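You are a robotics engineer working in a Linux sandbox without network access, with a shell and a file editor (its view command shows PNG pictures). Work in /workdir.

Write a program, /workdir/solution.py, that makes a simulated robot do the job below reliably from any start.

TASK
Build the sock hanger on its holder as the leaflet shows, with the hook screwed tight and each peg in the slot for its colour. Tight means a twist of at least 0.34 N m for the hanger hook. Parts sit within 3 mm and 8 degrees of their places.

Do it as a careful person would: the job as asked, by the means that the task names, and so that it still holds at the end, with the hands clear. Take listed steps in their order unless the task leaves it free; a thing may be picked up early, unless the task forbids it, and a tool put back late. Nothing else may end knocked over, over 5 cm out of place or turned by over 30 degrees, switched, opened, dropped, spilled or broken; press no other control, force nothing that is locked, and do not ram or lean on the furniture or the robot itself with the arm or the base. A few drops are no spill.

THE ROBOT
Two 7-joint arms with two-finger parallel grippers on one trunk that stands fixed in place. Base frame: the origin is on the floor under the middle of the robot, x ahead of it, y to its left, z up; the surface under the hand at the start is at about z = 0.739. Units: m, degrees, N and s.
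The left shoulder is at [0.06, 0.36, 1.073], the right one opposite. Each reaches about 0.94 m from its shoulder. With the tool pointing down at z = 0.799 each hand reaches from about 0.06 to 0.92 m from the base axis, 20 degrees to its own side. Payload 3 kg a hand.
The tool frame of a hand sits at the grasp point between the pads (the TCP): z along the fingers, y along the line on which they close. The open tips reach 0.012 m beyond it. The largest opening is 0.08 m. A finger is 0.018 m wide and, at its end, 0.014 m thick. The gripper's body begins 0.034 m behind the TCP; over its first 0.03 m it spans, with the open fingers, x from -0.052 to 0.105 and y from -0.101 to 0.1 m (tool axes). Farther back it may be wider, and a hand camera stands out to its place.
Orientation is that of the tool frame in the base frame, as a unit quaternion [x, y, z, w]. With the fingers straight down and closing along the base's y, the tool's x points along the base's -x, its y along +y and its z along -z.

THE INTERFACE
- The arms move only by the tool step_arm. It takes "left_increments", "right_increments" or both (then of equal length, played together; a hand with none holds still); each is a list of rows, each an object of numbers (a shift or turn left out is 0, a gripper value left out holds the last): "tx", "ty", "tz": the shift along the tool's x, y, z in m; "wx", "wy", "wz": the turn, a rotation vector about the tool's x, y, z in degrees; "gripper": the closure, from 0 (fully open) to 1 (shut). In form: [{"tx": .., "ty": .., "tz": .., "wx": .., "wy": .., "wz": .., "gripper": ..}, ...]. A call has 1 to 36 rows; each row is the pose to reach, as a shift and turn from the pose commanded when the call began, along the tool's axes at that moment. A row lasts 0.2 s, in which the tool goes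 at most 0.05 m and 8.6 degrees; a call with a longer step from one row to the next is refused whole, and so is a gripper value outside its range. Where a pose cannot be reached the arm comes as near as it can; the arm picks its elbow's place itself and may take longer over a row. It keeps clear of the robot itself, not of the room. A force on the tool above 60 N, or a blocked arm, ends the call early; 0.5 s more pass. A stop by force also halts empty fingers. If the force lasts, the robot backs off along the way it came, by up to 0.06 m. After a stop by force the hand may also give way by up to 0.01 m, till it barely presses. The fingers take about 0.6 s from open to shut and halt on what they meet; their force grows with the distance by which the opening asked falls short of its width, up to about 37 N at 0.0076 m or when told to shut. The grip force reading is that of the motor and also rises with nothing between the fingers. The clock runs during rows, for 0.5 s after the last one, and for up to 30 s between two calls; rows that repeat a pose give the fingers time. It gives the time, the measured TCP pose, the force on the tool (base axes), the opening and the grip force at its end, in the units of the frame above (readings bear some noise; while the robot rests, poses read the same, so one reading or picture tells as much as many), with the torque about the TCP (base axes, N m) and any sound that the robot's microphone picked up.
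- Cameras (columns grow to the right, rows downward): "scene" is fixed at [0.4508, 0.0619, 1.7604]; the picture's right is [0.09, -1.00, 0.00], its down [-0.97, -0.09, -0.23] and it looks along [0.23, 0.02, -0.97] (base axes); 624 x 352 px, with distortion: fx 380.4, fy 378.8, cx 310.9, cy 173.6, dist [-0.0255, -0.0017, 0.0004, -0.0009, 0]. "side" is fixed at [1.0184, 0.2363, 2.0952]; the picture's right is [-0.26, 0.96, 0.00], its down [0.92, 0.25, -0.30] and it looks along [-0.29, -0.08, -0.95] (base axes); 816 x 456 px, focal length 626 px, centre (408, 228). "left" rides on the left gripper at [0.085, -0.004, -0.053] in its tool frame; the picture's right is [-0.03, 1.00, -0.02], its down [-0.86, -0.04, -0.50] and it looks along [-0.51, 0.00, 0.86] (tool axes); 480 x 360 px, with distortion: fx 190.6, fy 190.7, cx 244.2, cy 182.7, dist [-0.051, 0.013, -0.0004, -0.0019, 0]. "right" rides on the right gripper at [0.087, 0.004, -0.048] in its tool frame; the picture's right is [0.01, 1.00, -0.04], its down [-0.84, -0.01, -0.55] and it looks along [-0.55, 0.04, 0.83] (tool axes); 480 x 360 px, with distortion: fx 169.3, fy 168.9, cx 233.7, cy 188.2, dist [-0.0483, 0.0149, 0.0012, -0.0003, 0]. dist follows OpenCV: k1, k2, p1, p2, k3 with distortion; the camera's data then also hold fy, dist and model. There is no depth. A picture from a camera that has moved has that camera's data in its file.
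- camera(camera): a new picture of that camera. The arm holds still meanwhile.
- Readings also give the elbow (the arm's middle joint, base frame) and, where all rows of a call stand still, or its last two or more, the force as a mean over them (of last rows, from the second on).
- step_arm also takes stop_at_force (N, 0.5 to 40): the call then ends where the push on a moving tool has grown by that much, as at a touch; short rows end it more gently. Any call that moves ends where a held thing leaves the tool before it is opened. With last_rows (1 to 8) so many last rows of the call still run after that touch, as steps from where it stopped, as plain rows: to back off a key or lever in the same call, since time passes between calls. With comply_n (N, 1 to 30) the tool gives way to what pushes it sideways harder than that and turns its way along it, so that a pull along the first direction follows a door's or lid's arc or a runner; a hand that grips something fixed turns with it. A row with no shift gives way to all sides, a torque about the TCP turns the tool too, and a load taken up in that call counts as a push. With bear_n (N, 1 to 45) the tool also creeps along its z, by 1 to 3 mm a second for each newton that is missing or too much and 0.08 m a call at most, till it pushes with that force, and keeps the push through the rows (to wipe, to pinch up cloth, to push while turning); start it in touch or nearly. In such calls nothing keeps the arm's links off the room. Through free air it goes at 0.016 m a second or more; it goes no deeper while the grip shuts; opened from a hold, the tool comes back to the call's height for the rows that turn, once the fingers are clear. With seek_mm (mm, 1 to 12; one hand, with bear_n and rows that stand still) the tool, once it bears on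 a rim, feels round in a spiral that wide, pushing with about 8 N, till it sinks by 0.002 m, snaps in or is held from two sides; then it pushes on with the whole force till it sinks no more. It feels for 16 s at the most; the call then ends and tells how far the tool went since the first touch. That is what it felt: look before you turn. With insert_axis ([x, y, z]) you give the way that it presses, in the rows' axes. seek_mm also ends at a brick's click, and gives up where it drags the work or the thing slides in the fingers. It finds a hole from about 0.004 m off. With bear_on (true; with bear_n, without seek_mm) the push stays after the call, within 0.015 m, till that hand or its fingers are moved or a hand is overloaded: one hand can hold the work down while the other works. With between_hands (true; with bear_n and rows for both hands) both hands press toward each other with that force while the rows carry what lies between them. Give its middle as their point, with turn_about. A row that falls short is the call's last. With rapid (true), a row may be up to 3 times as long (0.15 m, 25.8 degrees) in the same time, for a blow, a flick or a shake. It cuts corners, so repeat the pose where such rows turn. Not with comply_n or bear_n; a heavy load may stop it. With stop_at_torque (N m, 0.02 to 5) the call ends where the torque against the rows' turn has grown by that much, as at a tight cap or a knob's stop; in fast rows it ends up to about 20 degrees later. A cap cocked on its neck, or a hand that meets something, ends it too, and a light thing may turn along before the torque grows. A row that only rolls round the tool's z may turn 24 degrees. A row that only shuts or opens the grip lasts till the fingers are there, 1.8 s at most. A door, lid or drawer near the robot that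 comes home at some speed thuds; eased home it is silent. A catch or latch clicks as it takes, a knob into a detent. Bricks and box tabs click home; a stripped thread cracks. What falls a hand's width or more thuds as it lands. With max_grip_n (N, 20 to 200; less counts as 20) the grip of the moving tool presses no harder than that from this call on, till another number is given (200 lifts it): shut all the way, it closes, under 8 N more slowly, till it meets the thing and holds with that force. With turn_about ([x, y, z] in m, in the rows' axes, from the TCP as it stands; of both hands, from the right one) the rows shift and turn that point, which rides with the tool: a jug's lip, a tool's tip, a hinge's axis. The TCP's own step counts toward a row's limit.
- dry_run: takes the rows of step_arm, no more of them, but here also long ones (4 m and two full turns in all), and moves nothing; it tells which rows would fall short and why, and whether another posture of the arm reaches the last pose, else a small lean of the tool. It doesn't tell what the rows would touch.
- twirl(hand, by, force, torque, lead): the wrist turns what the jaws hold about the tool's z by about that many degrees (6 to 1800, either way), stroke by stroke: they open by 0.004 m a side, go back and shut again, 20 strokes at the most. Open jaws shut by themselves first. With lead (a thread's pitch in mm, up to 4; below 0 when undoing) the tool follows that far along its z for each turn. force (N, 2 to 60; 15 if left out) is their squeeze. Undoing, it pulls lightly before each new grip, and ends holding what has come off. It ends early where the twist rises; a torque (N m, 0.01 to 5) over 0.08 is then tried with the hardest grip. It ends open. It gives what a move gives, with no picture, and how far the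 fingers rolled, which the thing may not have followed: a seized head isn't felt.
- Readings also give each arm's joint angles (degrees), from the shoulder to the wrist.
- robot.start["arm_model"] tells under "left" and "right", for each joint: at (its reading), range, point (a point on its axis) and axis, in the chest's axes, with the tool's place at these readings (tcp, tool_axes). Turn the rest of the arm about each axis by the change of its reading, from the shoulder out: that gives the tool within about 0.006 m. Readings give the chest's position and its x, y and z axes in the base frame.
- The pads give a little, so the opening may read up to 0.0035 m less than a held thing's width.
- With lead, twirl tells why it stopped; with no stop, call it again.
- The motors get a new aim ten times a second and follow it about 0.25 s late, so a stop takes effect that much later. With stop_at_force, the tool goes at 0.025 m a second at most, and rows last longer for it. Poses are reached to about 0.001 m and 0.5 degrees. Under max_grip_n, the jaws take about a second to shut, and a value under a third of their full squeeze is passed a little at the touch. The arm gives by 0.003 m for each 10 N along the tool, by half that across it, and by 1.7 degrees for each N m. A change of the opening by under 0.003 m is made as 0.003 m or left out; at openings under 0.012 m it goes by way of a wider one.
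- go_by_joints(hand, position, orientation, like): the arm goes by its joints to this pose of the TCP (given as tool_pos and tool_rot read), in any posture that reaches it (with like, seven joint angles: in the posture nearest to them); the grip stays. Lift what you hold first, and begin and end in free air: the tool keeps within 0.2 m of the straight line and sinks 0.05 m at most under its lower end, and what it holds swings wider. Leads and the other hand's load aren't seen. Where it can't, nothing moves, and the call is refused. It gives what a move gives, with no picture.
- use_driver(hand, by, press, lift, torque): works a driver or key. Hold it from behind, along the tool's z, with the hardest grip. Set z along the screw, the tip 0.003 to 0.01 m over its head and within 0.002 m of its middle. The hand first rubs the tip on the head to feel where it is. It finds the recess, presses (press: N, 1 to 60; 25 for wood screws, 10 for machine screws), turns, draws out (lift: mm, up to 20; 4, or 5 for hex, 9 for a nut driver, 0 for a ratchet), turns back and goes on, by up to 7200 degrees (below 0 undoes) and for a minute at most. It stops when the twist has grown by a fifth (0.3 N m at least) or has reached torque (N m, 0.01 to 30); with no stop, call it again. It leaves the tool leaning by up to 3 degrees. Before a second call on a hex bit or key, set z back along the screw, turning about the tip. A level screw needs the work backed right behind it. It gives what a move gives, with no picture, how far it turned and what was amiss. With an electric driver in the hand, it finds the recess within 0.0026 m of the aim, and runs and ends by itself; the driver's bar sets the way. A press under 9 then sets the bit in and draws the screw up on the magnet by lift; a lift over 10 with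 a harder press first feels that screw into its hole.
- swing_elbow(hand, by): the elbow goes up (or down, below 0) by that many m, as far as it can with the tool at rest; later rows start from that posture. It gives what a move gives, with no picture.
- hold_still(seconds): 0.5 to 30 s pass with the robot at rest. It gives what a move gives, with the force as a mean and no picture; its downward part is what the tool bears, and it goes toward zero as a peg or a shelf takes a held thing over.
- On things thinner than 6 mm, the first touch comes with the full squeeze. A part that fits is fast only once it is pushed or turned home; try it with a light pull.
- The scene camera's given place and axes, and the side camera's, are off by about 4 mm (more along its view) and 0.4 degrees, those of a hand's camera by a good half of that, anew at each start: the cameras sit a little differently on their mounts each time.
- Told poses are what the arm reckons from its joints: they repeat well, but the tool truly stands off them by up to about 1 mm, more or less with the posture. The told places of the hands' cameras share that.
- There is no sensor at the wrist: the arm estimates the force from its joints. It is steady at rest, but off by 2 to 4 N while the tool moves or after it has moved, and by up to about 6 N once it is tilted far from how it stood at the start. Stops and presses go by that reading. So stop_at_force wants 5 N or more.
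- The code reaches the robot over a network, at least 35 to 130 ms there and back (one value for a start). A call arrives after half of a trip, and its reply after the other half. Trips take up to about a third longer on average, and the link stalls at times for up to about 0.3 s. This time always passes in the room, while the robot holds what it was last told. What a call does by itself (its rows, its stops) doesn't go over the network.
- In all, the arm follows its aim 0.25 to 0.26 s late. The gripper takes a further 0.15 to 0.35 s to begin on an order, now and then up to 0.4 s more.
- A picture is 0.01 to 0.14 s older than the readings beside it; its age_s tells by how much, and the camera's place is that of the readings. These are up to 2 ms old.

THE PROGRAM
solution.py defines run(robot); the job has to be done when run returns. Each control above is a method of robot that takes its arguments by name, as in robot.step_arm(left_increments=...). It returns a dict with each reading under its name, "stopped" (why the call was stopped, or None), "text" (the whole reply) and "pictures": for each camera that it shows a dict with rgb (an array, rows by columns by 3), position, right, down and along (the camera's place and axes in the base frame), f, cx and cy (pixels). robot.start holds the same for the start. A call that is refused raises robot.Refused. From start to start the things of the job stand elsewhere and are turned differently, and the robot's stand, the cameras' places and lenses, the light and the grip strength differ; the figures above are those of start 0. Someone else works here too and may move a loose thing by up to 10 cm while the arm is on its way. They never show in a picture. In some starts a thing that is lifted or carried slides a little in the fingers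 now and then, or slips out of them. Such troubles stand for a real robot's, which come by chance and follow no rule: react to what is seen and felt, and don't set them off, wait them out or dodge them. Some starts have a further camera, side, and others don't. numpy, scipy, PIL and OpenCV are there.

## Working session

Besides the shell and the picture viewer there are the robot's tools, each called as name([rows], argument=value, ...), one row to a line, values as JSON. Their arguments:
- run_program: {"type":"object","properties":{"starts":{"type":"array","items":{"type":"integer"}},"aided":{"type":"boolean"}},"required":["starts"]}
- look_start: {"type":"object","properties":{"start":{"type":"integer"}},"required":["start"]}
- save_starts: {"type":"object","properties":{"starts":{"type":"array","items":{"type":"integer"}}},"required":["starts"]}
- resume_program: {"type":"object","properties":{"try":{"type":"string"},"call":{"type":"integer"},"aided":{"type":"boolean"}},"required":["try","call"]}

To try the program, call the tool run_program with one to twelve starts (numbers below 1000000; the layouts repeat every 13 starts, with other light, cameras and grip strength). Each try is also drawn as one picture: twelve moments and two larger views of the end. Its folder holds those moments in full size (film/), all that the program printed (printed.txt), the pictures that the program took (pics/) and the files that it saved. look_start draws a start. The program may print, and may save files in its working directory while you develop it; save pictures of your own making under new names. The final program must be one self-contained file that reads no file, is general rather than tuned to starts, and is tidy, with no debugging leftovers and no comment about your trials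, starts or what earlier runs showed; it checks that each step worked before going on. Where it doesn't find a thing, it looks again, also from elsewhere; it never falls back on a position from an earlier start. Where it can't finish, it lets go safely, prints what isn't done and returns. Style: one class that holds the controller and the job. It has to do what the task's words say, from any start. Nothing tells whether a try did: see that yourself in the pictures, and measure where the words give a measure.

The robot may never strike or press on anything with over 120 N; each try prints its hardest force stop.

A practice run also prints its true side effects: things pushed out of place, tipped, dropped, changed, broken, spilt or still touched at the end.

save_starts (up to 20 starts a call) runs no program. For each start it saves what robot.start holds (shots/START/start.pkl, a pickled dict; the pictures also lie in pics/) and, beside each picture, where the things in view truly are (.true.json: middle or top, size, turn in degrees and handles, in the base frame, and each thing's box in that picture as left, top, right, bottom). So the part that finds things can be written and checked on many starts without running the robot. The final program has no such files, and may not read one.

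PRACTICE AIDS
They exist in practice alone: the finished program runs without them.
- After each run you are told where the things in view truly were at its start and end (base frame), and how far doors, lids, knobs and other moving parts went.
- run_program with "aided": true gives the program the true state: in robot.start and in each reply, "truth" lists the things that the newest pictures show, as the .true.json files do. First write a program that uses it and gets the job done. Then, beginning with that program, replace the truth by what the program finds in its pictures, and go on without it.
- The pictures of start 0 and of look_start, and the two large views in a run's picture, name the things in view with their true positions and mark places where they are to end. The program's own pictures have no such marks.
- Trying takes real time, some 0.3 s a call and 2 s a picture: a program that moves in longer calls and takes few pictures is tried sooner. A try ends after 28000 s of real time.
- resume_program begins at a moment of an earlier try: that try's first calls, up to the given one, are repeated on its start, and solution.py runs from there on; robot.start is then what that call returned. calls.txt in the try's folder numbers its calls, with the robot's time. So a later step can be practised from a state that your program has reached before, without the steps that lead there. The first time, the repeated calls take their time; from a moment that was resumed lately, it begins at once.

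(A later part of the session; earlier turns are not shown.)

```bash
cd /workdir && sed -n 1,330p src/p6_job.py
```

```text
# ------------------------------------------------------------------------------ the job

class HangerBuilder:
    """Drives the arms and builds the hanger."""

    def __init__(self, robot):
        self.robot = robot
        self.reading = robot.start
        self.mounts = {hand: np.eye(4) for hand in HANDS}
        self.balances = {hand: np.ones(3) for hand in HANDS}
        self.table, self.scale = TABLE_HEIGHT, 1.0
        self.holder = self.leaflet = self.ground = None
        self.parts, self.lost, self.seats, self.failed_moves = [], [], [], []
        self.load = None
        self.aims = {hand: self.tool(hand) for hand in HANDS}

    # Moving

    def tool(self, hand):
        pose = shift(self.reading[hand + "_tool_pos"])
        pose[:3, :3] = Rotation.from_quat(self.reading[hand + "_tool_rot"]).as_matrix()
        return pose

    def opening(self, hand):
        return self.reading[hand + "_grip_width"]

    def play(self, hand, poses, opening=None, **options):
        """Runs the tool through the poses; tells whether nothing stopped it."""
        for first in range(0, len(poses), 20):
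            some = poses[first:first + 20]
            rows = rows_for(self.aims[hand], some)
            if opening is not None:
                rows = [{**row, "gripper": float(np.clip(1 - opening / FULL_OPENING, 0, 1))} for row in rows]
            self.reading = self.robot.step_arm(**{hand + "_increments": rows}, **options)
            if self.load and self.load.hand == hand:
                self.load.part.pose = self.tool(hand) @ self.load.in_tool
            followed = not self.reading["stopped"] and "bear_n" not in options and self.arrived(hand, some[-1])
            self.aims[hand] = blend(some[-1], self.tool(hand), 0.3 if followed else 1.0)
            if self.reading["stopped"]:
                return False
        return True

    def go(self, hand, target, step=0.04, **options):
        return self.play(hand, route(hand, self.aims[hand], target, step), **options)

    def grip(self, hand, opening):
        self.play(hand, [self.aims[hand]], opening)

    def hover(self, hand, pose, height):
        """A pose at least that far over another, where the hand may open wide."""
        heights = self.surroundings()[-1]
        return shift(max(height, lift_needed(hand, pose[None], FULL_OPENING, heights)[0] + 5 * MM) * Z) @ pose

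    def press(self, hand, target, friction):
        """Lowers the tool against up to that much friction until it bottoms; gives its height over the target."""
        if self.go(hand, shift(4 * MM * Z) @ target, 5 * MM, stop_at_force=friction):
            self.go(hand, shift(-(5 + friction / 4) * MM * Z) @ target, 2 * MM, stop_at_force=6 + friction / 6)
        self.relax(hand)
        return self.tool(hand)[2, 3] - target[2, 3]

    def relax(self, hand):
        """Takes the push off a tool that bears on something, and leaves it where it is."""
        push, here = self.reading[hand + "_ft_force"][2], self.tool(hand)
        if push > 5:
            self.aims[hand] = shift(-GIVE_PER_NEWTON * (push - 2) * Z) @ here
            self.go(hand, here)

    def feel_in(self, hand):
        """Feels round for the hole on whose rim the load bears."""
        down = -self.aims[hand][2, :3]
        self.play(hand, [self.aims[hand]] * 3, bear_n=10, seek_mm=4, insert_axis=down.tolist())
        self.relax(hand)

    def others(self, *parts):
        return [other for other in self.parts if all(other is not part for part in parts)]

    def surroundings(self, *but):
        return relief(self.others(*but), self.table, self.scale)

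    def path_to(self, hand, target):
        """Poses that lead to the target over everything that is in the way."""
        start, load = self.aims[hand], self.load if self.load and self.load.hand == hand else None
        heights = self.surroundings(load and load.part)[-1]
        line = np.array([start] + route(hand, start, target, 0.015))
        lifts = np.max([lift_needed(hand, line, opening, heights) for opening in (0.01, 0.045, FULL_OPENING)], 0)
        if load:
            points = apply(load.in_tool, self.scale * part_points(load.part.kind))
            lifts = np.maximum(lifts, depth_in(heights, placed(line, points)).max(1))
        level = (line[:, 2, 3] + lifts).max() + 0.012 if len(line) > 3 else 0
        corners = [start] + [shift(max(level - pose[2, 3], 0) * Z) @ pose for pose in (start, target)] + [target]
        legs = [route(hand, a, b) + [b] for a, b in zip(corners, corners[1:]) if not np.allclose(a, b)]
        return sum(legs, [])[:-1] or [target]

    def arrived(self, hand, target):
        distance, angle = gap(self.tool(hand), target)
        return distance < 5 * MM and angle < 3

    def is_parked(self, hand):
        return np.linalg.norm(self.tool(hand)[:3, 3] - PARKED * (1, SIDES[hand], 1)) < 0.03

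    def park(self, hand):
        if not self.is_parked(hand):
            self.play(hand, self.path_to(hand, pointing_down(PARKED * (1, SIDES[hand], 1))))

    def travel(self, hand, target, opening=None):
        """Takes a hand to a pose in free air, with the other hand out of the way."""
        self.park(HANDS[hand == "left"])
        return self.play(hand, self.path_to(hand, target), opening) and self.arrived(hand, target)

    # Looking

    def look(self, hand):
        picture = self.robot.camera(camera=hand)["pictures"][hand]
        return make_view(picture, hand, self.tool(hand), self.opening(hand), self.mounts[hand], self.balances[hand])

    def look_at(self, point, distance, yaw=0.0, pitch=0.0, hands=HANDS):
        """A picture of a point from about that distance, with the tool turned about so."""
        options = np.array(list(product(range(-40, 41, 20), (-10, 0, 10, 20, 30), (20, 30, 40), (1, 1.25, 1.6, 2, 2.6))))
        tools = np.array([pointing_down(point, yaw + more, lean)
                          @ shift(-CAMERA_IN_TOOL - times * distance * turn(Y, -angle)[:3, 2])
                          for more, lean, angle, times in options])
        prices = np.abs(options - (0, pitch, 30, 1)) @ (1 / 20, 1 / 10, 1 / 20, 6)
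        maps = self.surroundings()
        costs = np.array([prices + pose_costs(hand, shift(-0.02 * Z) @ tools, FULL_OPENING, maps)
                          + 2 * self.is_parked(hand) for hand in hands])
        number, best = np.unravel_index(costs.argmin(), costs.shape)
        if np.isfinite(costs.min()):
            self.travel(hands[number], tools[best], FULL_OPENING)
        return self.look(hands[number])

    def overview(self, attempt):
        """Pictures of the whole table, from somewhat other places at each attempt."""
        views = []
        for hand, x, y in OVERVIEW:
            place = (x + 0.05 * (attempt % 3), y + 0.06 * np.sin(2 * attempt), 1.05)
            self.travel(hand, pointing_down(place, 0, -10), FULL_OPENING)
            views.append(self.look(hand))
        return views

    def survey(self):
        """Finds the holder, calibrates the hand cameras on it and finds all other things."""
        views = []
        for attempt in range(3):
            views += self.overview(attempt)
            for hand in HANDS:
                self.balances[hand][:] = white_balance([view.rgb for view in views if view.hand == hand])
            if self.holder is None:
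                views += self.calibrate(views)
            if self.holder is not None:
                self.parts = [self.holder] + sum(find_racks(views, self.table, self.scale), [])
                self.leaflet = find_leaflet(views, self.table, self.scale, self.parts)
                if self.leaflet is not None and len(self.parts) == 15:
                    break
        else:
            raise RuntimeError("the holder, the racks or the leaflet can't be found")
        pegs = [part for part in self.parts if part.kind == "peg"]
        tops = [apply(peg.pose, MM * SIZE.head_height * Z) for peg in pegs]
        for peg, colour in zip(pegs, share_out_colours([colour_at(views, top, [], self.scale) for top in tops])):
            peg.colour = colour
        self.parts.append(self.leaflet)
        for kinds, colour in ((["hub", "hook"], "teal"), (["arm"] * 4, "white")):
            for part in find_loose(kinds, colour, views, self.table, self.scale, self.parts):
                self.parts.append(part)
                kinds.remove(part.kind)
            self.lost += [new_part(kind, shift(0.2 * Y) @ self.holder.pose, colour) for kind in kinds]
        for part in list(self.lost):
            self.search(part)
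        self.ground = np.vstack([apply(part.pose, self.scale * model(part.kind).points) for part in self.parts])

    def calibrate(self, views):
        """Measures the holder, the kit's scale and the cameras' mounts from close by."""
        found = find_holder(views)
        if found is None:
            return []
        self.holder, self.scale, self.table = found.holder, found.scale, found.holder.pose[2, 3]
        for hand in HANDS:
            self.mounts[hand][:] = found.mounts[hand]
        leaflet = find_leaflet(views, self.table, self.scale, [self.holder])
        self.parts = [part for part in (self.holder, leaflet) if part is not None]
        middle = apply(self.holder.pose, 0.04 * Z)
        close = [self.look_at(middle, distance, SIDES[hand] * yaw, pitch, [hand]) for hand in HANDS
                 for distance, yaw, pitch in ((0.21, 45, 0), (0.21, 0, 20), (0.19, -45, 0), (0.21, -120, 0))]
        self.scale = fit([self.holder], views + close, self.scale, (5, 5, 5, 0, 0, 2), (7, 6, 5, 4, 3, 3, 2, 2, 2),
                         calibrate=True).scale
        self.table = self.holder.pose[2, 3]
        return close

    def read_leaflet(self):
        for yaw in (0, 25, -25):
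            order = read_plan(self.look_at(apply(self.leaflet.pose, PLAN_VIEW), 0.2, yaw, 15), self.leaflet)
            if order is not None:
                return order
        raise RuntimeError("the leaflet's colours can't be read")

    def lay_out(self, colours):
        """The seats of all parts, grouped in the leaflet's steps."""
        s, size = SIZE, self.scale * MM

        def seat(kind, colour, name, on, place, depth, yaw=0):
            return new_place(turn(Z, yaw) @ shift(size * place), on, size * depth, kind=kind, colour=colour, name=name)

        holder = new_place(self.holder.pose, part=self.holder)
        hub = seat("hub", "teal", "hub", holder, (s.socket_top - s.hub_bottom) * Z, s.hub_bottom)
        arm_place = (s.hub_hole_at - s.tenon_at) * X + s.arm_seat * Z
        arms = [seat("arm", "white", f"arm {n + 1}", hub, arm_place, s.hub_top - s.arm_seat, 90 * n) for n in range(4)]
        hook_height = s.arm_seat + s.arm_top
        hook = seat("hook", "teal", "hook", hub, hook_height * Z, s.stud_top - hook_height)
        pegs = [[seat("peg", colour, f"{colour} peg of {arm.name}", arm,
                      (s.slot_first + slot * s.slot_pitch) * X + s.arm_top * Z, s.peg_length) for arm in arms]
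                for slot, colour in enumerate(colours)]
        return [[hub], arms, [hook], *pegs]

    def built(self, *kinds):
        return [seat.part for seat in self.seats if seat.part is not None and seat.kind in kinds]

    def with_pegs(self, part):
        """A part together with the pegs that hang in it."""
        return [part] + [peg for peg in self.parts if peg.carrier is part]

    def refit(self, body, views, freedom, guesses=None, pivot=None):
        """Fits parts anew from guessed poses of the first one; tells whether the pictures show them."""
        trials = [[new_part(part.kind, guess @ inverse(body[0].pose) @ part.pose) for part in body]
                  for guess in guesses or [body[0].pose]]
        shares = [fit(trial, views, self.scale, freedom, (6, 4, 3, 2, 2), self.others(*body),
                      None if pivot is None else shift(apply(trial[0].pose, pivot))).share for trial in trials]
        if max(shares) > 0.55:
            for part, found in zip(body, trials[np.argmax(shares)]):
                part.pose = found.pose
        return max(shares) > 0.55

    def follow(self, place, views):
        """Measures anew a part that sits in its place, within the play that it has there."""
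        part, tenon = place.part, self.scale * MM * SIZE.tenon_at * X
        if part.kind != "arm":
            return self.refit(self.with_pegs(part), views, (2, 2, 0, 0, 0, 1.5))
        swings = [pose_of(place) @ shift(tenon) @ turn(Z, angle) @ shift(-tenon) for angle in range(-9, 10, 3)]
        return self.refit(self.with_pegs(part), views, (1.5, 1.5, 0, 0, 0, 2), [part.pose] + swings, tenon)

    def shows_colour(self, part, views):
        if part.kind == "peg" and part.pose[2, 2] > 0.9:
            rgb = colour_at(views, apply(part.pose, MM * SIZE.head_height * Z), [], self.scale)
            return rgb is not None and nearest_colour(rgb) == part.colour
        matches = [evidence(view, part.colour, self.table, self.scale, self.others(part)) for view in views]
        score, area = silhouette_score(part, views, matches, self.scale)
        return score > 0.2 * area

    def confirm(self, part, views):
        """Tells whether a loose part still is about where it was, and measures it anew."""
        if part.carrier is not None:
            shown = self.refit(self.with_pegs(part.carrier), views, (3, 3, 0, 0, 0, 2))
        else:
            lean = 0 if is_upright(part) else 1
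            shown = self.refit([part], views, (4, 4, lean / 5, lean, lean, 4), look_alikes(part))
        return shown and self.shows_colour(part, views)

    def search(self, part, attempts=2):
        """Looks for a part that isn't where it was thought to be: first around there, then all over the table."""
        rack, near = part.carrier, np.r_[part.pose[:2, 3], self.table]
        self.lost = [other for other in self.lost if other is not part]
        views = []
        for attempt in range(attempts + 1):
            views += self.overview(attempt - 1) if attempt else [self.look_at(near, 0.3, yaw) for yaw in (-50, 50)]
            if rack is not None and refind_rack(self.with_pegs(rack), views, self.table, self.scale, self.parts):
                if self.confirm(part, views):
                    return
            self.parts = self.others(part) if rack is None else self.parts
            for found in find_loose([part.kind], part.colour, views, self.table, self.scale, self.others(part)):
                self.parts = self.others(part) + [found]
                return
        self.parts, part.carrier = self.others(part), None
        self.lost.append(part)

    # Planning

    def stations(self, part, maps):
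        """Places where a part can be put down to be taken anew, each with a way round for it."""
        if part.kind != "peg":
            return [(new_place(pose), np.eye(4)) for pose in free_spots(part, maps, self.table, self.scale, self.ground)]
        places = [new_place(local, new_place(rack.pose, part=rack), self.scale * MM * SIZE.peg_length)
                  for rack in self.parts if rack.kind == "rack" for local in rack_places(np.eye(4), self.scale)]
        return [(place, way) for place, way in product(places, ways_in("peg"))
                if all(gap(pose_of(place), other.pose)[0] > 0.015 for other in self.parts)]

    def plan(self, part, seat):
        """The next move of a part toward its seat: the cost of the whole way, hand, grip, place and end pose."""
        grips, prices = grips_for(part, self.scale)
        maps, opening = self.surroundings(part), OPENING[part.kind]
        start = holding_costs([part.pose], grips, opening, maps)[0] + prices
        for failed in self.failed_moves:
            if failed.part is part:
                start[HANDS.index(failed.hand)] += [3 * (gap(grip, failed.grip)[1] < 8) for grip in grips]
        ends = [(seat, way) for way in ways_in(part.kind)]
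        goals = ending_costs(ends, grips, opening, maps) + (screwing_costs(ends, grips) if part.kind == "hook" else 0)
        cost, end, hand, grip = cheapest_hop(start, goals, [])
        if cost > 2 * REGRIP_COST:
            stops = self.stations(part, maps)
            cost, end, hand, grip = cheapest_hop(start, goals, ending_costs(stops, grips, opening, maps))
            ends += stops
        return Record(cost=cost, part=part, hand=HANDS[hand], grip=grips[grip], place=ends[end][0], way=ends[end][1])

    def next_move(self, seats):
        """The move to make for a step's empty seats, with the loose parts shared out among them, or None."""
        kind, colour = seats[0].kind, seats[0].colour
        loose = [part for part in self.others(*self.built(kind)) if (part.kind, part.colour) == (kind, colour)]
        moves = [[self.plan(part, seat) for part in loose] for seat in seats]
        pairs = linear_sum_assignment([[min(move.cost, 1000) for move in row] for row in moves])
        chosen = [moves[i][j] for i, j in zip(*pairs) if np.isfinite(moves[i][j].cost)]
        return max(chosen, key=lambda move: move.cost, default=None)

    def way_out(self):
        """A move that puts the load down to be taken anew, or None."""
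        hand, part, grip = self.load.hand, self.load.part, inverse(self.load.in_tool)
        maps = self.surroundings(part)
        stops = self.stations(part, maps)
        tools = np.reshape([shift(3 * MM * Z) @ pose_of(place) @ way @ grip for place, way in stops], (-1, 4, 4))
        costs = pose_costs(hand, tools, OPENING[part.kind], maps)
        if not np.isfinite(costs).any():
            return None
        place, way = stops[costs.argmin()]
        return Record(cost=costs.min(), part=part, hand=hand, grip=grip, place=place, way=way)

    # Handling parts

    def holding(self):
        width = self.scale * MM * GRIP_WIDTH[self.load.part.kind]
        return abs(self.opening(self.load.hand) - width) < 3.5 * MM

    def reach_for(self, hand, target, opening):
        """Brings the open fingers down round a part; tells whether nothing was in their way."""
        self.grip(hand, opening)
```

```bash
cd /workdir && sed -n '331,$p' src/p6_job.py; cat dev/debug.py
```

```text
        if self.go(hand, shift(0.04 * Z) @ target, 0.02):
            self.go(hand, target, 5 * MM, stop_at_force=9)
        return gap(self.tool(hand), target)[0] < 3 * MM

    def pick(self, move):
        """Takes the part; gives None if it has to be planned for anew, else whether it is held."""
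        hand, part = move.hand, move.part
        if not self.travel(hand, self.hover(hand, part.pose @ move.grip, 0.06), FULL_OPENING):
            return False
        if not self.confirm(part, [self.look(hand)]):
            return self.search(part)
        target = part.pose @ move.grip
        if np.isinf(pose_costs(hand, target[None], OPENING[part.kind], self.surroundings(part))[0]):
            return None
        if self.reach_for(hand, target, OPENING[part.kind]):
            self.grip(hand, 0.0)
            self.load = Record(part=part, hand=hand, in_tool=inverse(move.grip))
            if self.holding():
                self.go(hand, shift((0.085 if part.kind == "peg" else 0.025) * Z) @ target, 0.012)
                return True
            self.load = None
            self.grip(hand, max(OPENING[part.kind], self.opening(hand) + 8 * MM))
        self.go(hand, self.hover(hand, self.aims[hand], 0.04), 0.02)
        return False

    def aim(self, move):
        """Brings the load over its place by a picture that shows both; gives the tool's end pose, or None."""
        hand, part, place = move.hand, move.part, move.place
        above = shift((place.depth + 8 * MM) * Z)
        target = pose_of(place) @ move.way @ inverse(self.load.in_tool)
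        for _ in range(3):
            if not (self.holding() and self.travel(hand, above @ target) and self.holding()):
                return None
            view = self.look(hand)
            self.load.in_tool = measure_held(part, view, self.scale, self.others(part))
            if place.on is not None:
                self.follow(place.on, [view])
            before, target = target, pose_of(place) @ move.way @ inverse(self.load.in_tool)
            distance, angle = gap(before, target)
            if distance < 4 * MM and angle < 3:
                break
            nearly_in = shift((3 * MM + place.depth / 6) * Z) @ target
            if np.isinf(pose_costs(hand, nearly_in[None], OPENING[part.kind], self.surroundings(part))[0]):
                return None
        self.play(hand, route(hand, self.aims[hand], above @ target, 5 * MM) + [above @ target])
        return target if self.holding() else None

    def insert(self, move, target):
        """Lowers the load into its place, feeling for the way where it catches; tells whether it went in."""
        hand, place = move.hand, move.place
        if move.part.kind == "peg":
            # Once in the push fit, a peg can't be drawn back without lifting the hanger.
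            self.go(hand, shift(PUSH_FIT_LENGTH * Z) @ target, 5 * MM, stop_at_force=7)
            entered = self.tool(hand)[2, 3] - target[2, 3] < PUSH_FIT_LENGTH + 0.01
            if entered and self.holding():
                self.press(hand, target, 30 if place.on.part.kind == "arm" else 7)
            return entered
        if move.part.kind == "hook" and place.on is not None:
            target = shift((place.depth - MM) * Z) @ target
        left = self.press(hand, target, 7)
        if left > 2.5 * MM and place.on is not None and self.holding():
            self.feel_in(hand)
            left = self.press(hand, shift((self.tool(hand) - target)[:3, 3] * (1, 1, 0)) @ target, 15)
        return left < 2.5 * MM and self.holding()

    def deliver(self, move):
        """Puts the load in its place, aiming anew each time that it misses; tells whether it is in."""
        for _ in range(3):
            target = self.aim(move)
            if target is None:
                return False
            if self.insert(move, target):
                return True
            self.go(move.hand, shift((move.place.depth + 8 * MM) * Z) @ self.aims[move.hand], 0.012)
        return False

    def let_go(self):
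        hand, kind = self.load.hand, self.load.part.kind
        self.load = None
        self.grip(hand, max(OPENING[kind], self.opening(hand) + 8 * MM))
        self.go(hand, self.hover(hand, self.aims[hand], 0.045), 0.015)

    def twist(self, hand):
        return self.reading[hand + "_wrist_torque"][2]

    def tighten(self, hand, idle_twist):
        """Turns the held hook on by single degrees; tells whether the twist rose to tight."""
        for _ in range(25):
            self.play(hand, [self.aims[hand] @ turn(Z, 1.0)])
            twists = [self.twist(hand) - idle_twist]
            while len(twists) < 3 and np.mean(twists) > TIGHT_TWIST - 0.1:
                self.play(hand, [self.aims[hand]])
                twists.append(self.twist(hand) - idle_twist)
            if len(twists) == 3 and np.mean(twists) > TIGHT_TWIST:
                return True
        return False

    def screw(self, move):
        """Runs the hook down the stud in half turns, letting go of its ring to go back; tells whether it is tight."""
        hand, hook, idle_twists = move.hand, move.part, [self.twist(move.hand)]
        grip, pose = inverse(self.load.in_tool), levelled(move.part.pose)
        for stroke in range(22):
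            by = max(SIDES[hand] * posture(hand, pose @ grip).roll + 100, 10)
            turns = [pose @ turn(Z, -angle) @ shift(-self.scale * THREAD_LEAD * angle / 360 * Z)
                     for angle in np.linspace(0, by, int(by / 8) + 2)]
            if self.play(hand, [shift(-MM * Z) @ turned @ grip for turned in turns], stop_at_torque=0.3):
                idle_twists.append(self.twist(hand))
            elif self.holding() and self.tighten(hand, np.median(idle_twists)):
                return True
            pose = shift(turns[-1][:3, 3]) @ turn(Z, heading(hook.pose[:3, 0]))
            grip = max((move.grip, move.grip @ turn(Z, 180)), key=lambda g: SIDES[hand] * posture(hand, pose @ g).roll)
            load, self.load, hook.pose = self.load, None, pose
            self.grip(hand, 0.06)
            self.go(hand, pose @ grip)
            if stroke % 3 == 1 and self.refit([hook], [self.look(hand)], (0.3, 0.3, 3, 0, 0, 5)):
                pose = shift([*pose[:2, 3], hook.pose[2, 3]]) @ turn(Z, heading(pose[:3, 0]))
                self.go(hand, pose @ grip)
            self.grip(hand, 0.0)
            self.load, load.in_tool = load, inverse(grip)
            if not self.holding():
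                break
        return False

    def height_in_place(self, part, place, view):
        """How far over its place a picture shows the part, or None if it isn't there."""
        self.follow(place.on, [view])
        wanted = pose_of(place)
        if part.kind == "hook":
            wanted = shift(wanted[:3, 3]) @ turn(Z, heading(part.pose[:3, 0]))
        guesses = [shift(z * MM * Z) @ wanted for z in range(0, 30 if part.kind == "peg" else 1, 4)]
        freedom = (2, 2, 2, 0.3, 0.3, 3) if part.kind == "arm" else (0.2, 0.2, 2, 0, 0, 3 * (part.kind != "peg"))
        if not (self.refit([part], [view], freedom, guesses) and self.shows_colour(part, [view]) and is_upright(part)):
            return None
        return part.pose[2, 3] - wanted[2, 3]

    def push_home(self, peg, place):
        """Presses a peg down with the tips of the shut fingers."""
        top = apply(pose_of(place), self.scale * MM * SIZE.head_height * Z)
        tools = np.array([pointing_down(top, yaw, pitch) @ shift(-12 * MM * Z)
                          for yaw, pitch in product(range(0, 360, 10), (0, -15, 15))])
        maps = self.surroundings(peg)
        costs = np.array([pose_costs(hand, tools, 0.0, maps) + self.is_parked(hand) for hand in HANDS])
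        number, best = np.unravel_index(costs.argmin(), costs.shape)
        hand, target = HANDS[number], tools[best]
        if np.isfinite(costs.min()) and self.travel(hand, self.hover(hand, target, 0.045), 0.0):
            self.press(hand, target, 40)
            self.go(hand, self.hover(hand, target, 0.045), 0.015)

    def sits(self, part, place, view):
        """Tells whether the part is in its place, looking again if in doubt; a peg that stands proud is pushed home."""
        for yaw in (0, 60, -60, None):
            height = self.height_in_place(part, place, view)
            if height is not None and abs(height) < (1.8 if part.kind == "peg" else 2.5) * MM:
                part.pose = levelled(shift(-height * Z) @ part.pose)
                return True
            if yaw is None:
                return False
            if height is not None and height > 0 and place.on.part.kind == "arm":
                self.push_home(part, place)
            view = self.look_at(pose_of(place)[:3, 3], 0.16, yaw)

    def carry_out(self, move):
        """Takes a part to its place, and sees that it is there or else where it went."""
        hand, part = move.hand, move.part
        picked = self.pick(move)
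        if not picked:
            self.failed_moves += [move] if picked is False else []
            return
        part.carrier = None
        done = self.deliver(move)
        if not done and self.holding():
            self.failed_moves.append(move)
            move = self.way_out() or move
            done = self.deliver(move)
        place = move.place
        if done and part.kind == "hook" and place.on is not None:
            done = self.screw(move)
        self.let_go()
        if done and place.on is None:
            part.pose = pose_of(place)
        elif done and self.sits(part, place, self.look(hand)):
            place.part = part
            part.carrier = place.on.part if part.kind == "peg" else None
        else:
            self.search(part)

    def square_up(self):
        """Lines the hub and the arms up with the holder; they all have some play. Tells whether they are square."""
        hub, *arms = self.seats[:5]
        for attempt in range(9):
            view = self.look_at(apply(self.holder.pose, 0.08 * Z), 0.22, 0, -10)
            for place in (hub.on, hub, *arms):
                self.follow(place, [view])
            turns = np.array([heading((inverse(pose_of(hub) @ arm.local) @ arm.part.pose)[:3, 0]) for arm in arms])
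            hub_turn = heading((inverse(pose_of(hub)) @ hub.part.pose)[:3, 0])
            errors = np.maximum(np.abs(turns), np.abs(turns - hub_turn))
            if errors.max() < 0.9 + 0.08 * attempt or attempt == 8:
                return np.abs(turns).max() < 2.5
            self.swing(arms[(errors + np.abs(turns - hub_turn)).argmax()])

    def swing(self, seat):
        """Leads an arm between loose fingers to both of the hub's stops and back, which centres it in the hub."""
        centre, (grips, _) = pose_of(seat.on), grips_for(seat.part, self.scale)
        poses = [centre @ turn(Z, angle) @ seat.local for angle in (SOCKET_PLAY, -SOCKET_PLAY, 0.3)]
        costs = holding_costs([seat.part.pose] + poses, grips, OPENING["arm"], self.surroundings(seat.part)).max(0)
        costs += [[self.is_parked(hand)] for hand in HANDS] - grips[:, 0, 3] / 0.02
        number, best = np.unravel_index(costs.argmin(), costs.shape)
        hand, target = HANDS[number], seat.part.pose @ grips[best]
        if np.isfinite(costs.min()) and self.travel(hand, self.hover(hand, target, 0.05), OPENING["arm"]):
            if self.reach_for(hand, target, OPENING["arm"]):
                self.grip(hand, self.scale * MM * (SIZE.arm_width + 1.5))
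                for pose in poses:
                    self.go(hand, pose @ grips[best], 3 * MM, stop_at_force=10)
                self.grip(hand, OPENING["arm"])
            self.go(hand, self.hover(hand, self.aims[hand], 0.05), 0.02)

    # The job

    def do_step(self, seats):
        """Fills the seats of one step of the leaflet."""
        self.failed_moves = []
        for _ in range(8 + 4 * len(seats)):
            empty = [seat for seat in seats if seat.part is None]
            if not empty:
                return
            move = self.next_move(empty)
            if move is None:
                break
            self.carry_out(move)
        if any(seat.part is None for seat in seats):
            raise RuntimeError(f"no {seats[0].colour} {seats[0].kind} could be brought to its seat")

    def build(self):
        self.survey()
        steps = self.lay_out(self.read_leaflet())
        self.seats = sum(steps, [])
        for seats in steps:
            self.do_step(seats)
        self.square_up()
        for hand in HANDS:
            self.park(hand)


def run(robot):
    HangerBuilder(robot).build()


# ======== DEV ONLY ========
import pickle, time, copy, traceback
np.set_printoptions(precision=4, suppress=True, linewidth=200)
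_log = open("log.txt", "w"); _depth = [0]; _B = [None]; _n = [0]
def L(*a):
    print("  " * _depth[0] + " ".join(str(x) for x in a), file=_log, flush=True)
def ps(p):
    return "(%.1f %.1f %.1f|y%.1f t%.1f)" % (*(p[:3, 3] * 1000), heading(p[:3, 0]), min(angle_between(p[:3, 2], Z), 999))
def brief(x):
    if isinstance(x, np.ndarray): return ps(x) if x.shape == (4, 4) else (str(x) if x.size < 7 else "arr")
    if isinstance(x, Record):
        if hasattr(x, "rgb"): return "view%s" % getattr(x, "n", "")
        if hasattr(x, "name"): return x.name
        if hasattr(x, "depth"): return "station"
        if hasattr(x, "grip"): return "move[%.1f %s %s grip%s end%s final=%s]" % (x.cost, x.hand, brief(x.part), ps(x.grip), ps(pose_of(x.place) @ x.way), getattr(x.place, "name", "station"))
        if hasattr(x, "kind"): return "%s/%s%s" % (x.kind, getattr(x, "colour", ""), ps(x.pose))
        return str({k: brief(v) for k, v in vars(x).items()})
    if isinstance(x, (list, tuple)): return "[" + ",".join(brief(y) for y in x) + "]" if len(x) < 7 and not (len(x) > 2 and hasattr(x[0], "kind")) else "[%d]" % len(x)
    if isinstance(x, float): return "%.4g" % x
    return str(x)
def wrap(name):
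    f = getattr(HangerBuilder, name)
    def g(self, *a, **k):
        L(name, *[brief(x) for x in a], *["%s=%s" % (x, brief(y)) for x, y in k.items()]); _depth[0] += 1; t = time.process_time()
        try: r = f(self, *a, **k)
        finally: _depth[0] -= 1
        t = time.process_time() - t
        if r is not None or t > 2: L("=" + name, brief(r), "cpu%.1f" % t if t > 2 else "")
        return r
    setattr(HangerBuilder, name, g)
QUIET = set("__init__ tool opening play go rise others surroundings path_to arrived look plan hover with_pegs stations refit park grip holding free_parts built twist is_parked relax follow shows_colour".split())
for _name, _f in list(vars(HangerBuilder).items()):
    if callable(_f) and _name not in QUIET: wrap(_name)
_look = HangerBuilder.look
def look(self, hand):
    v = _look(self, hand); v.n = _n[0]; _n[0] += 1
    pickle.dump(dict(view=v, parts=self.parts, scale=self.scale, table=self.table, truth=self.robot.truth, state={k: x for k, x in vars(self).items() if k not in ("robot", "reading")}), open("v%03d.pkl" % v.n, "wb"))
    L("PIC", v.n, hand); return v
HangerBuilder.look = look
_fit = fit
def fit(body, views, scale, freedom, *a, **k):
    import sys
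    p0 = body[0].pose.copy(); r = _fit(body, views, scale, freedom, *a, **k)
    _shares.append((r.share, r.count))
    if k.get("calibrate") and "self" in sys._getframe(1).f_locals:
        L("fit", body[0].kind, len(body), "share %.2f n%d" % (r.share, r.count), "d", (1000 * (body[0].pose - p0)[:3, 3]).round(1), rotation_of(body[0].pose @ inverse(p0)).round(1), ps(body[0].pose), true_of(body[0]))
        if k.get("calibrate"): L("scale %.4f" % r.scale, [((m[:3, 3] * 1000).round(1), rotation_of(m).round(2)) for m in _B[0].mounts.values()])
    return r
_shares = []
def said(name, part, p0):
    L(name, part.kind, "%.2f n%d /%d" % (*max(_shares), len(_shares)), "d", (1000 * (part.pose - p0)[:3, 3]).round(1), rotation_of(part.pose @ inverse(p0)).round(1), ps(part.pose), true_of(part))
_refit = HangerBuilder.refit
def refit(self, body, *a, **k):
    p0 = body[0].pose.copy(); _shares.clear(); r = _refit(self, body, *a, **k); said("refit", body[0], p0); return r
HangerBuilder.refit = refit
_mh = measure_held
def measure_held(part, view, *a, **k):
    _shares.clear(); r = _mh(part, view, *a, **k); said("held", new_part(part.kind, view.tool @ r), part.pose); return r
def true_of(part):
    T = [x for x in _B[0].robot.truth or [] if part.kind in x["name"]]
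    if not T: return ""
    c = _B[0].scale * model(part.kind).corners; c = apply(part.pose, (c.min(0) + c.max(0)) / 2)
    x = min(T, key=lambda x: np.linalg.norm(x["centre"] - c))
    return "TRUE d%s y%s t%s" % ((1000 * (x["centre"] - c)).round(1), x.get("yaw"), x.get("tilt"))
class Proxy:
    def __init__(s, r): s.r = r; s.start = r.start; s.Refused = r.Refused; s.truth = None; s.n = 0
    def __getattr__(s, name):
        def f(**k):
            d = getattr(s.r, name)(**k); s.n += 1
            if name == "camera": s.truth = d.get("truth"); return d
            if name == "dry_run": L("#%d dry" % s.n, d["text"][:150]); return d
            hs = [h for h in HANDS if h + "_increments" in k or k.get("hand") == h]
            for h in hs:
                rows = k.get(h + "_increments", [{}]); o = {a: b for a, b in k.items() if "increments" not in a}
                L("#%d %s %s %dr" % (s.n, name if name != "step_arm" else "", h[0], len(rows)), "g%.0f" % (80 - 80 * rows[-1]["gripper"]) if "gripper" in rows[-1] else "", o or "",
                  (1000 * np.array(d[h + "_tool_pos"])).round(1), "F", d[h + "_ft_force"], "Tz", d[h + "_wrist_torque"][2], "w%.1f/%.0f" % (1000 * d[h + "_grip_width"], d[h + "_gripper_force"]),
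                  "q", np.int32(d[h + "_joint angles"]), "t%.0f" % d["time_s"], ("STOP " + d["stopped"]) if d["stopped"] else "",
                  {a: b for a, b in d.items() if a not in s.start and "mean force" not in a and a != "truth" and "joints allow" not in a} or "")
            return d
        return f
def run(robot):
    b = _B[0] = HangerBuilder(Proxy(robot))
    try: b.build()
    except Exception: L(traceback.format_exc()); print(traceback.format_exc()[-200:])
def restore(self, run, n):
    d = pickle.load(open("/workdir/runs/%s/v%03d.pkl" % (run, n), "rb"))
    if "state" in d:
        self.__dict__.update(d["state"])
        for p in self.parts:
            if not hasattr(p, "carrier"): p.carrier = p.rack
        return
    v = d["view"]; self.parts, self.scale, self.table = d["parts"], d["scale"], d["table"]
    self.mounts[v.hand][:] = v.mount; self.balances[v.hand][:] = v.balance; self.holder = self.parts[0]
```

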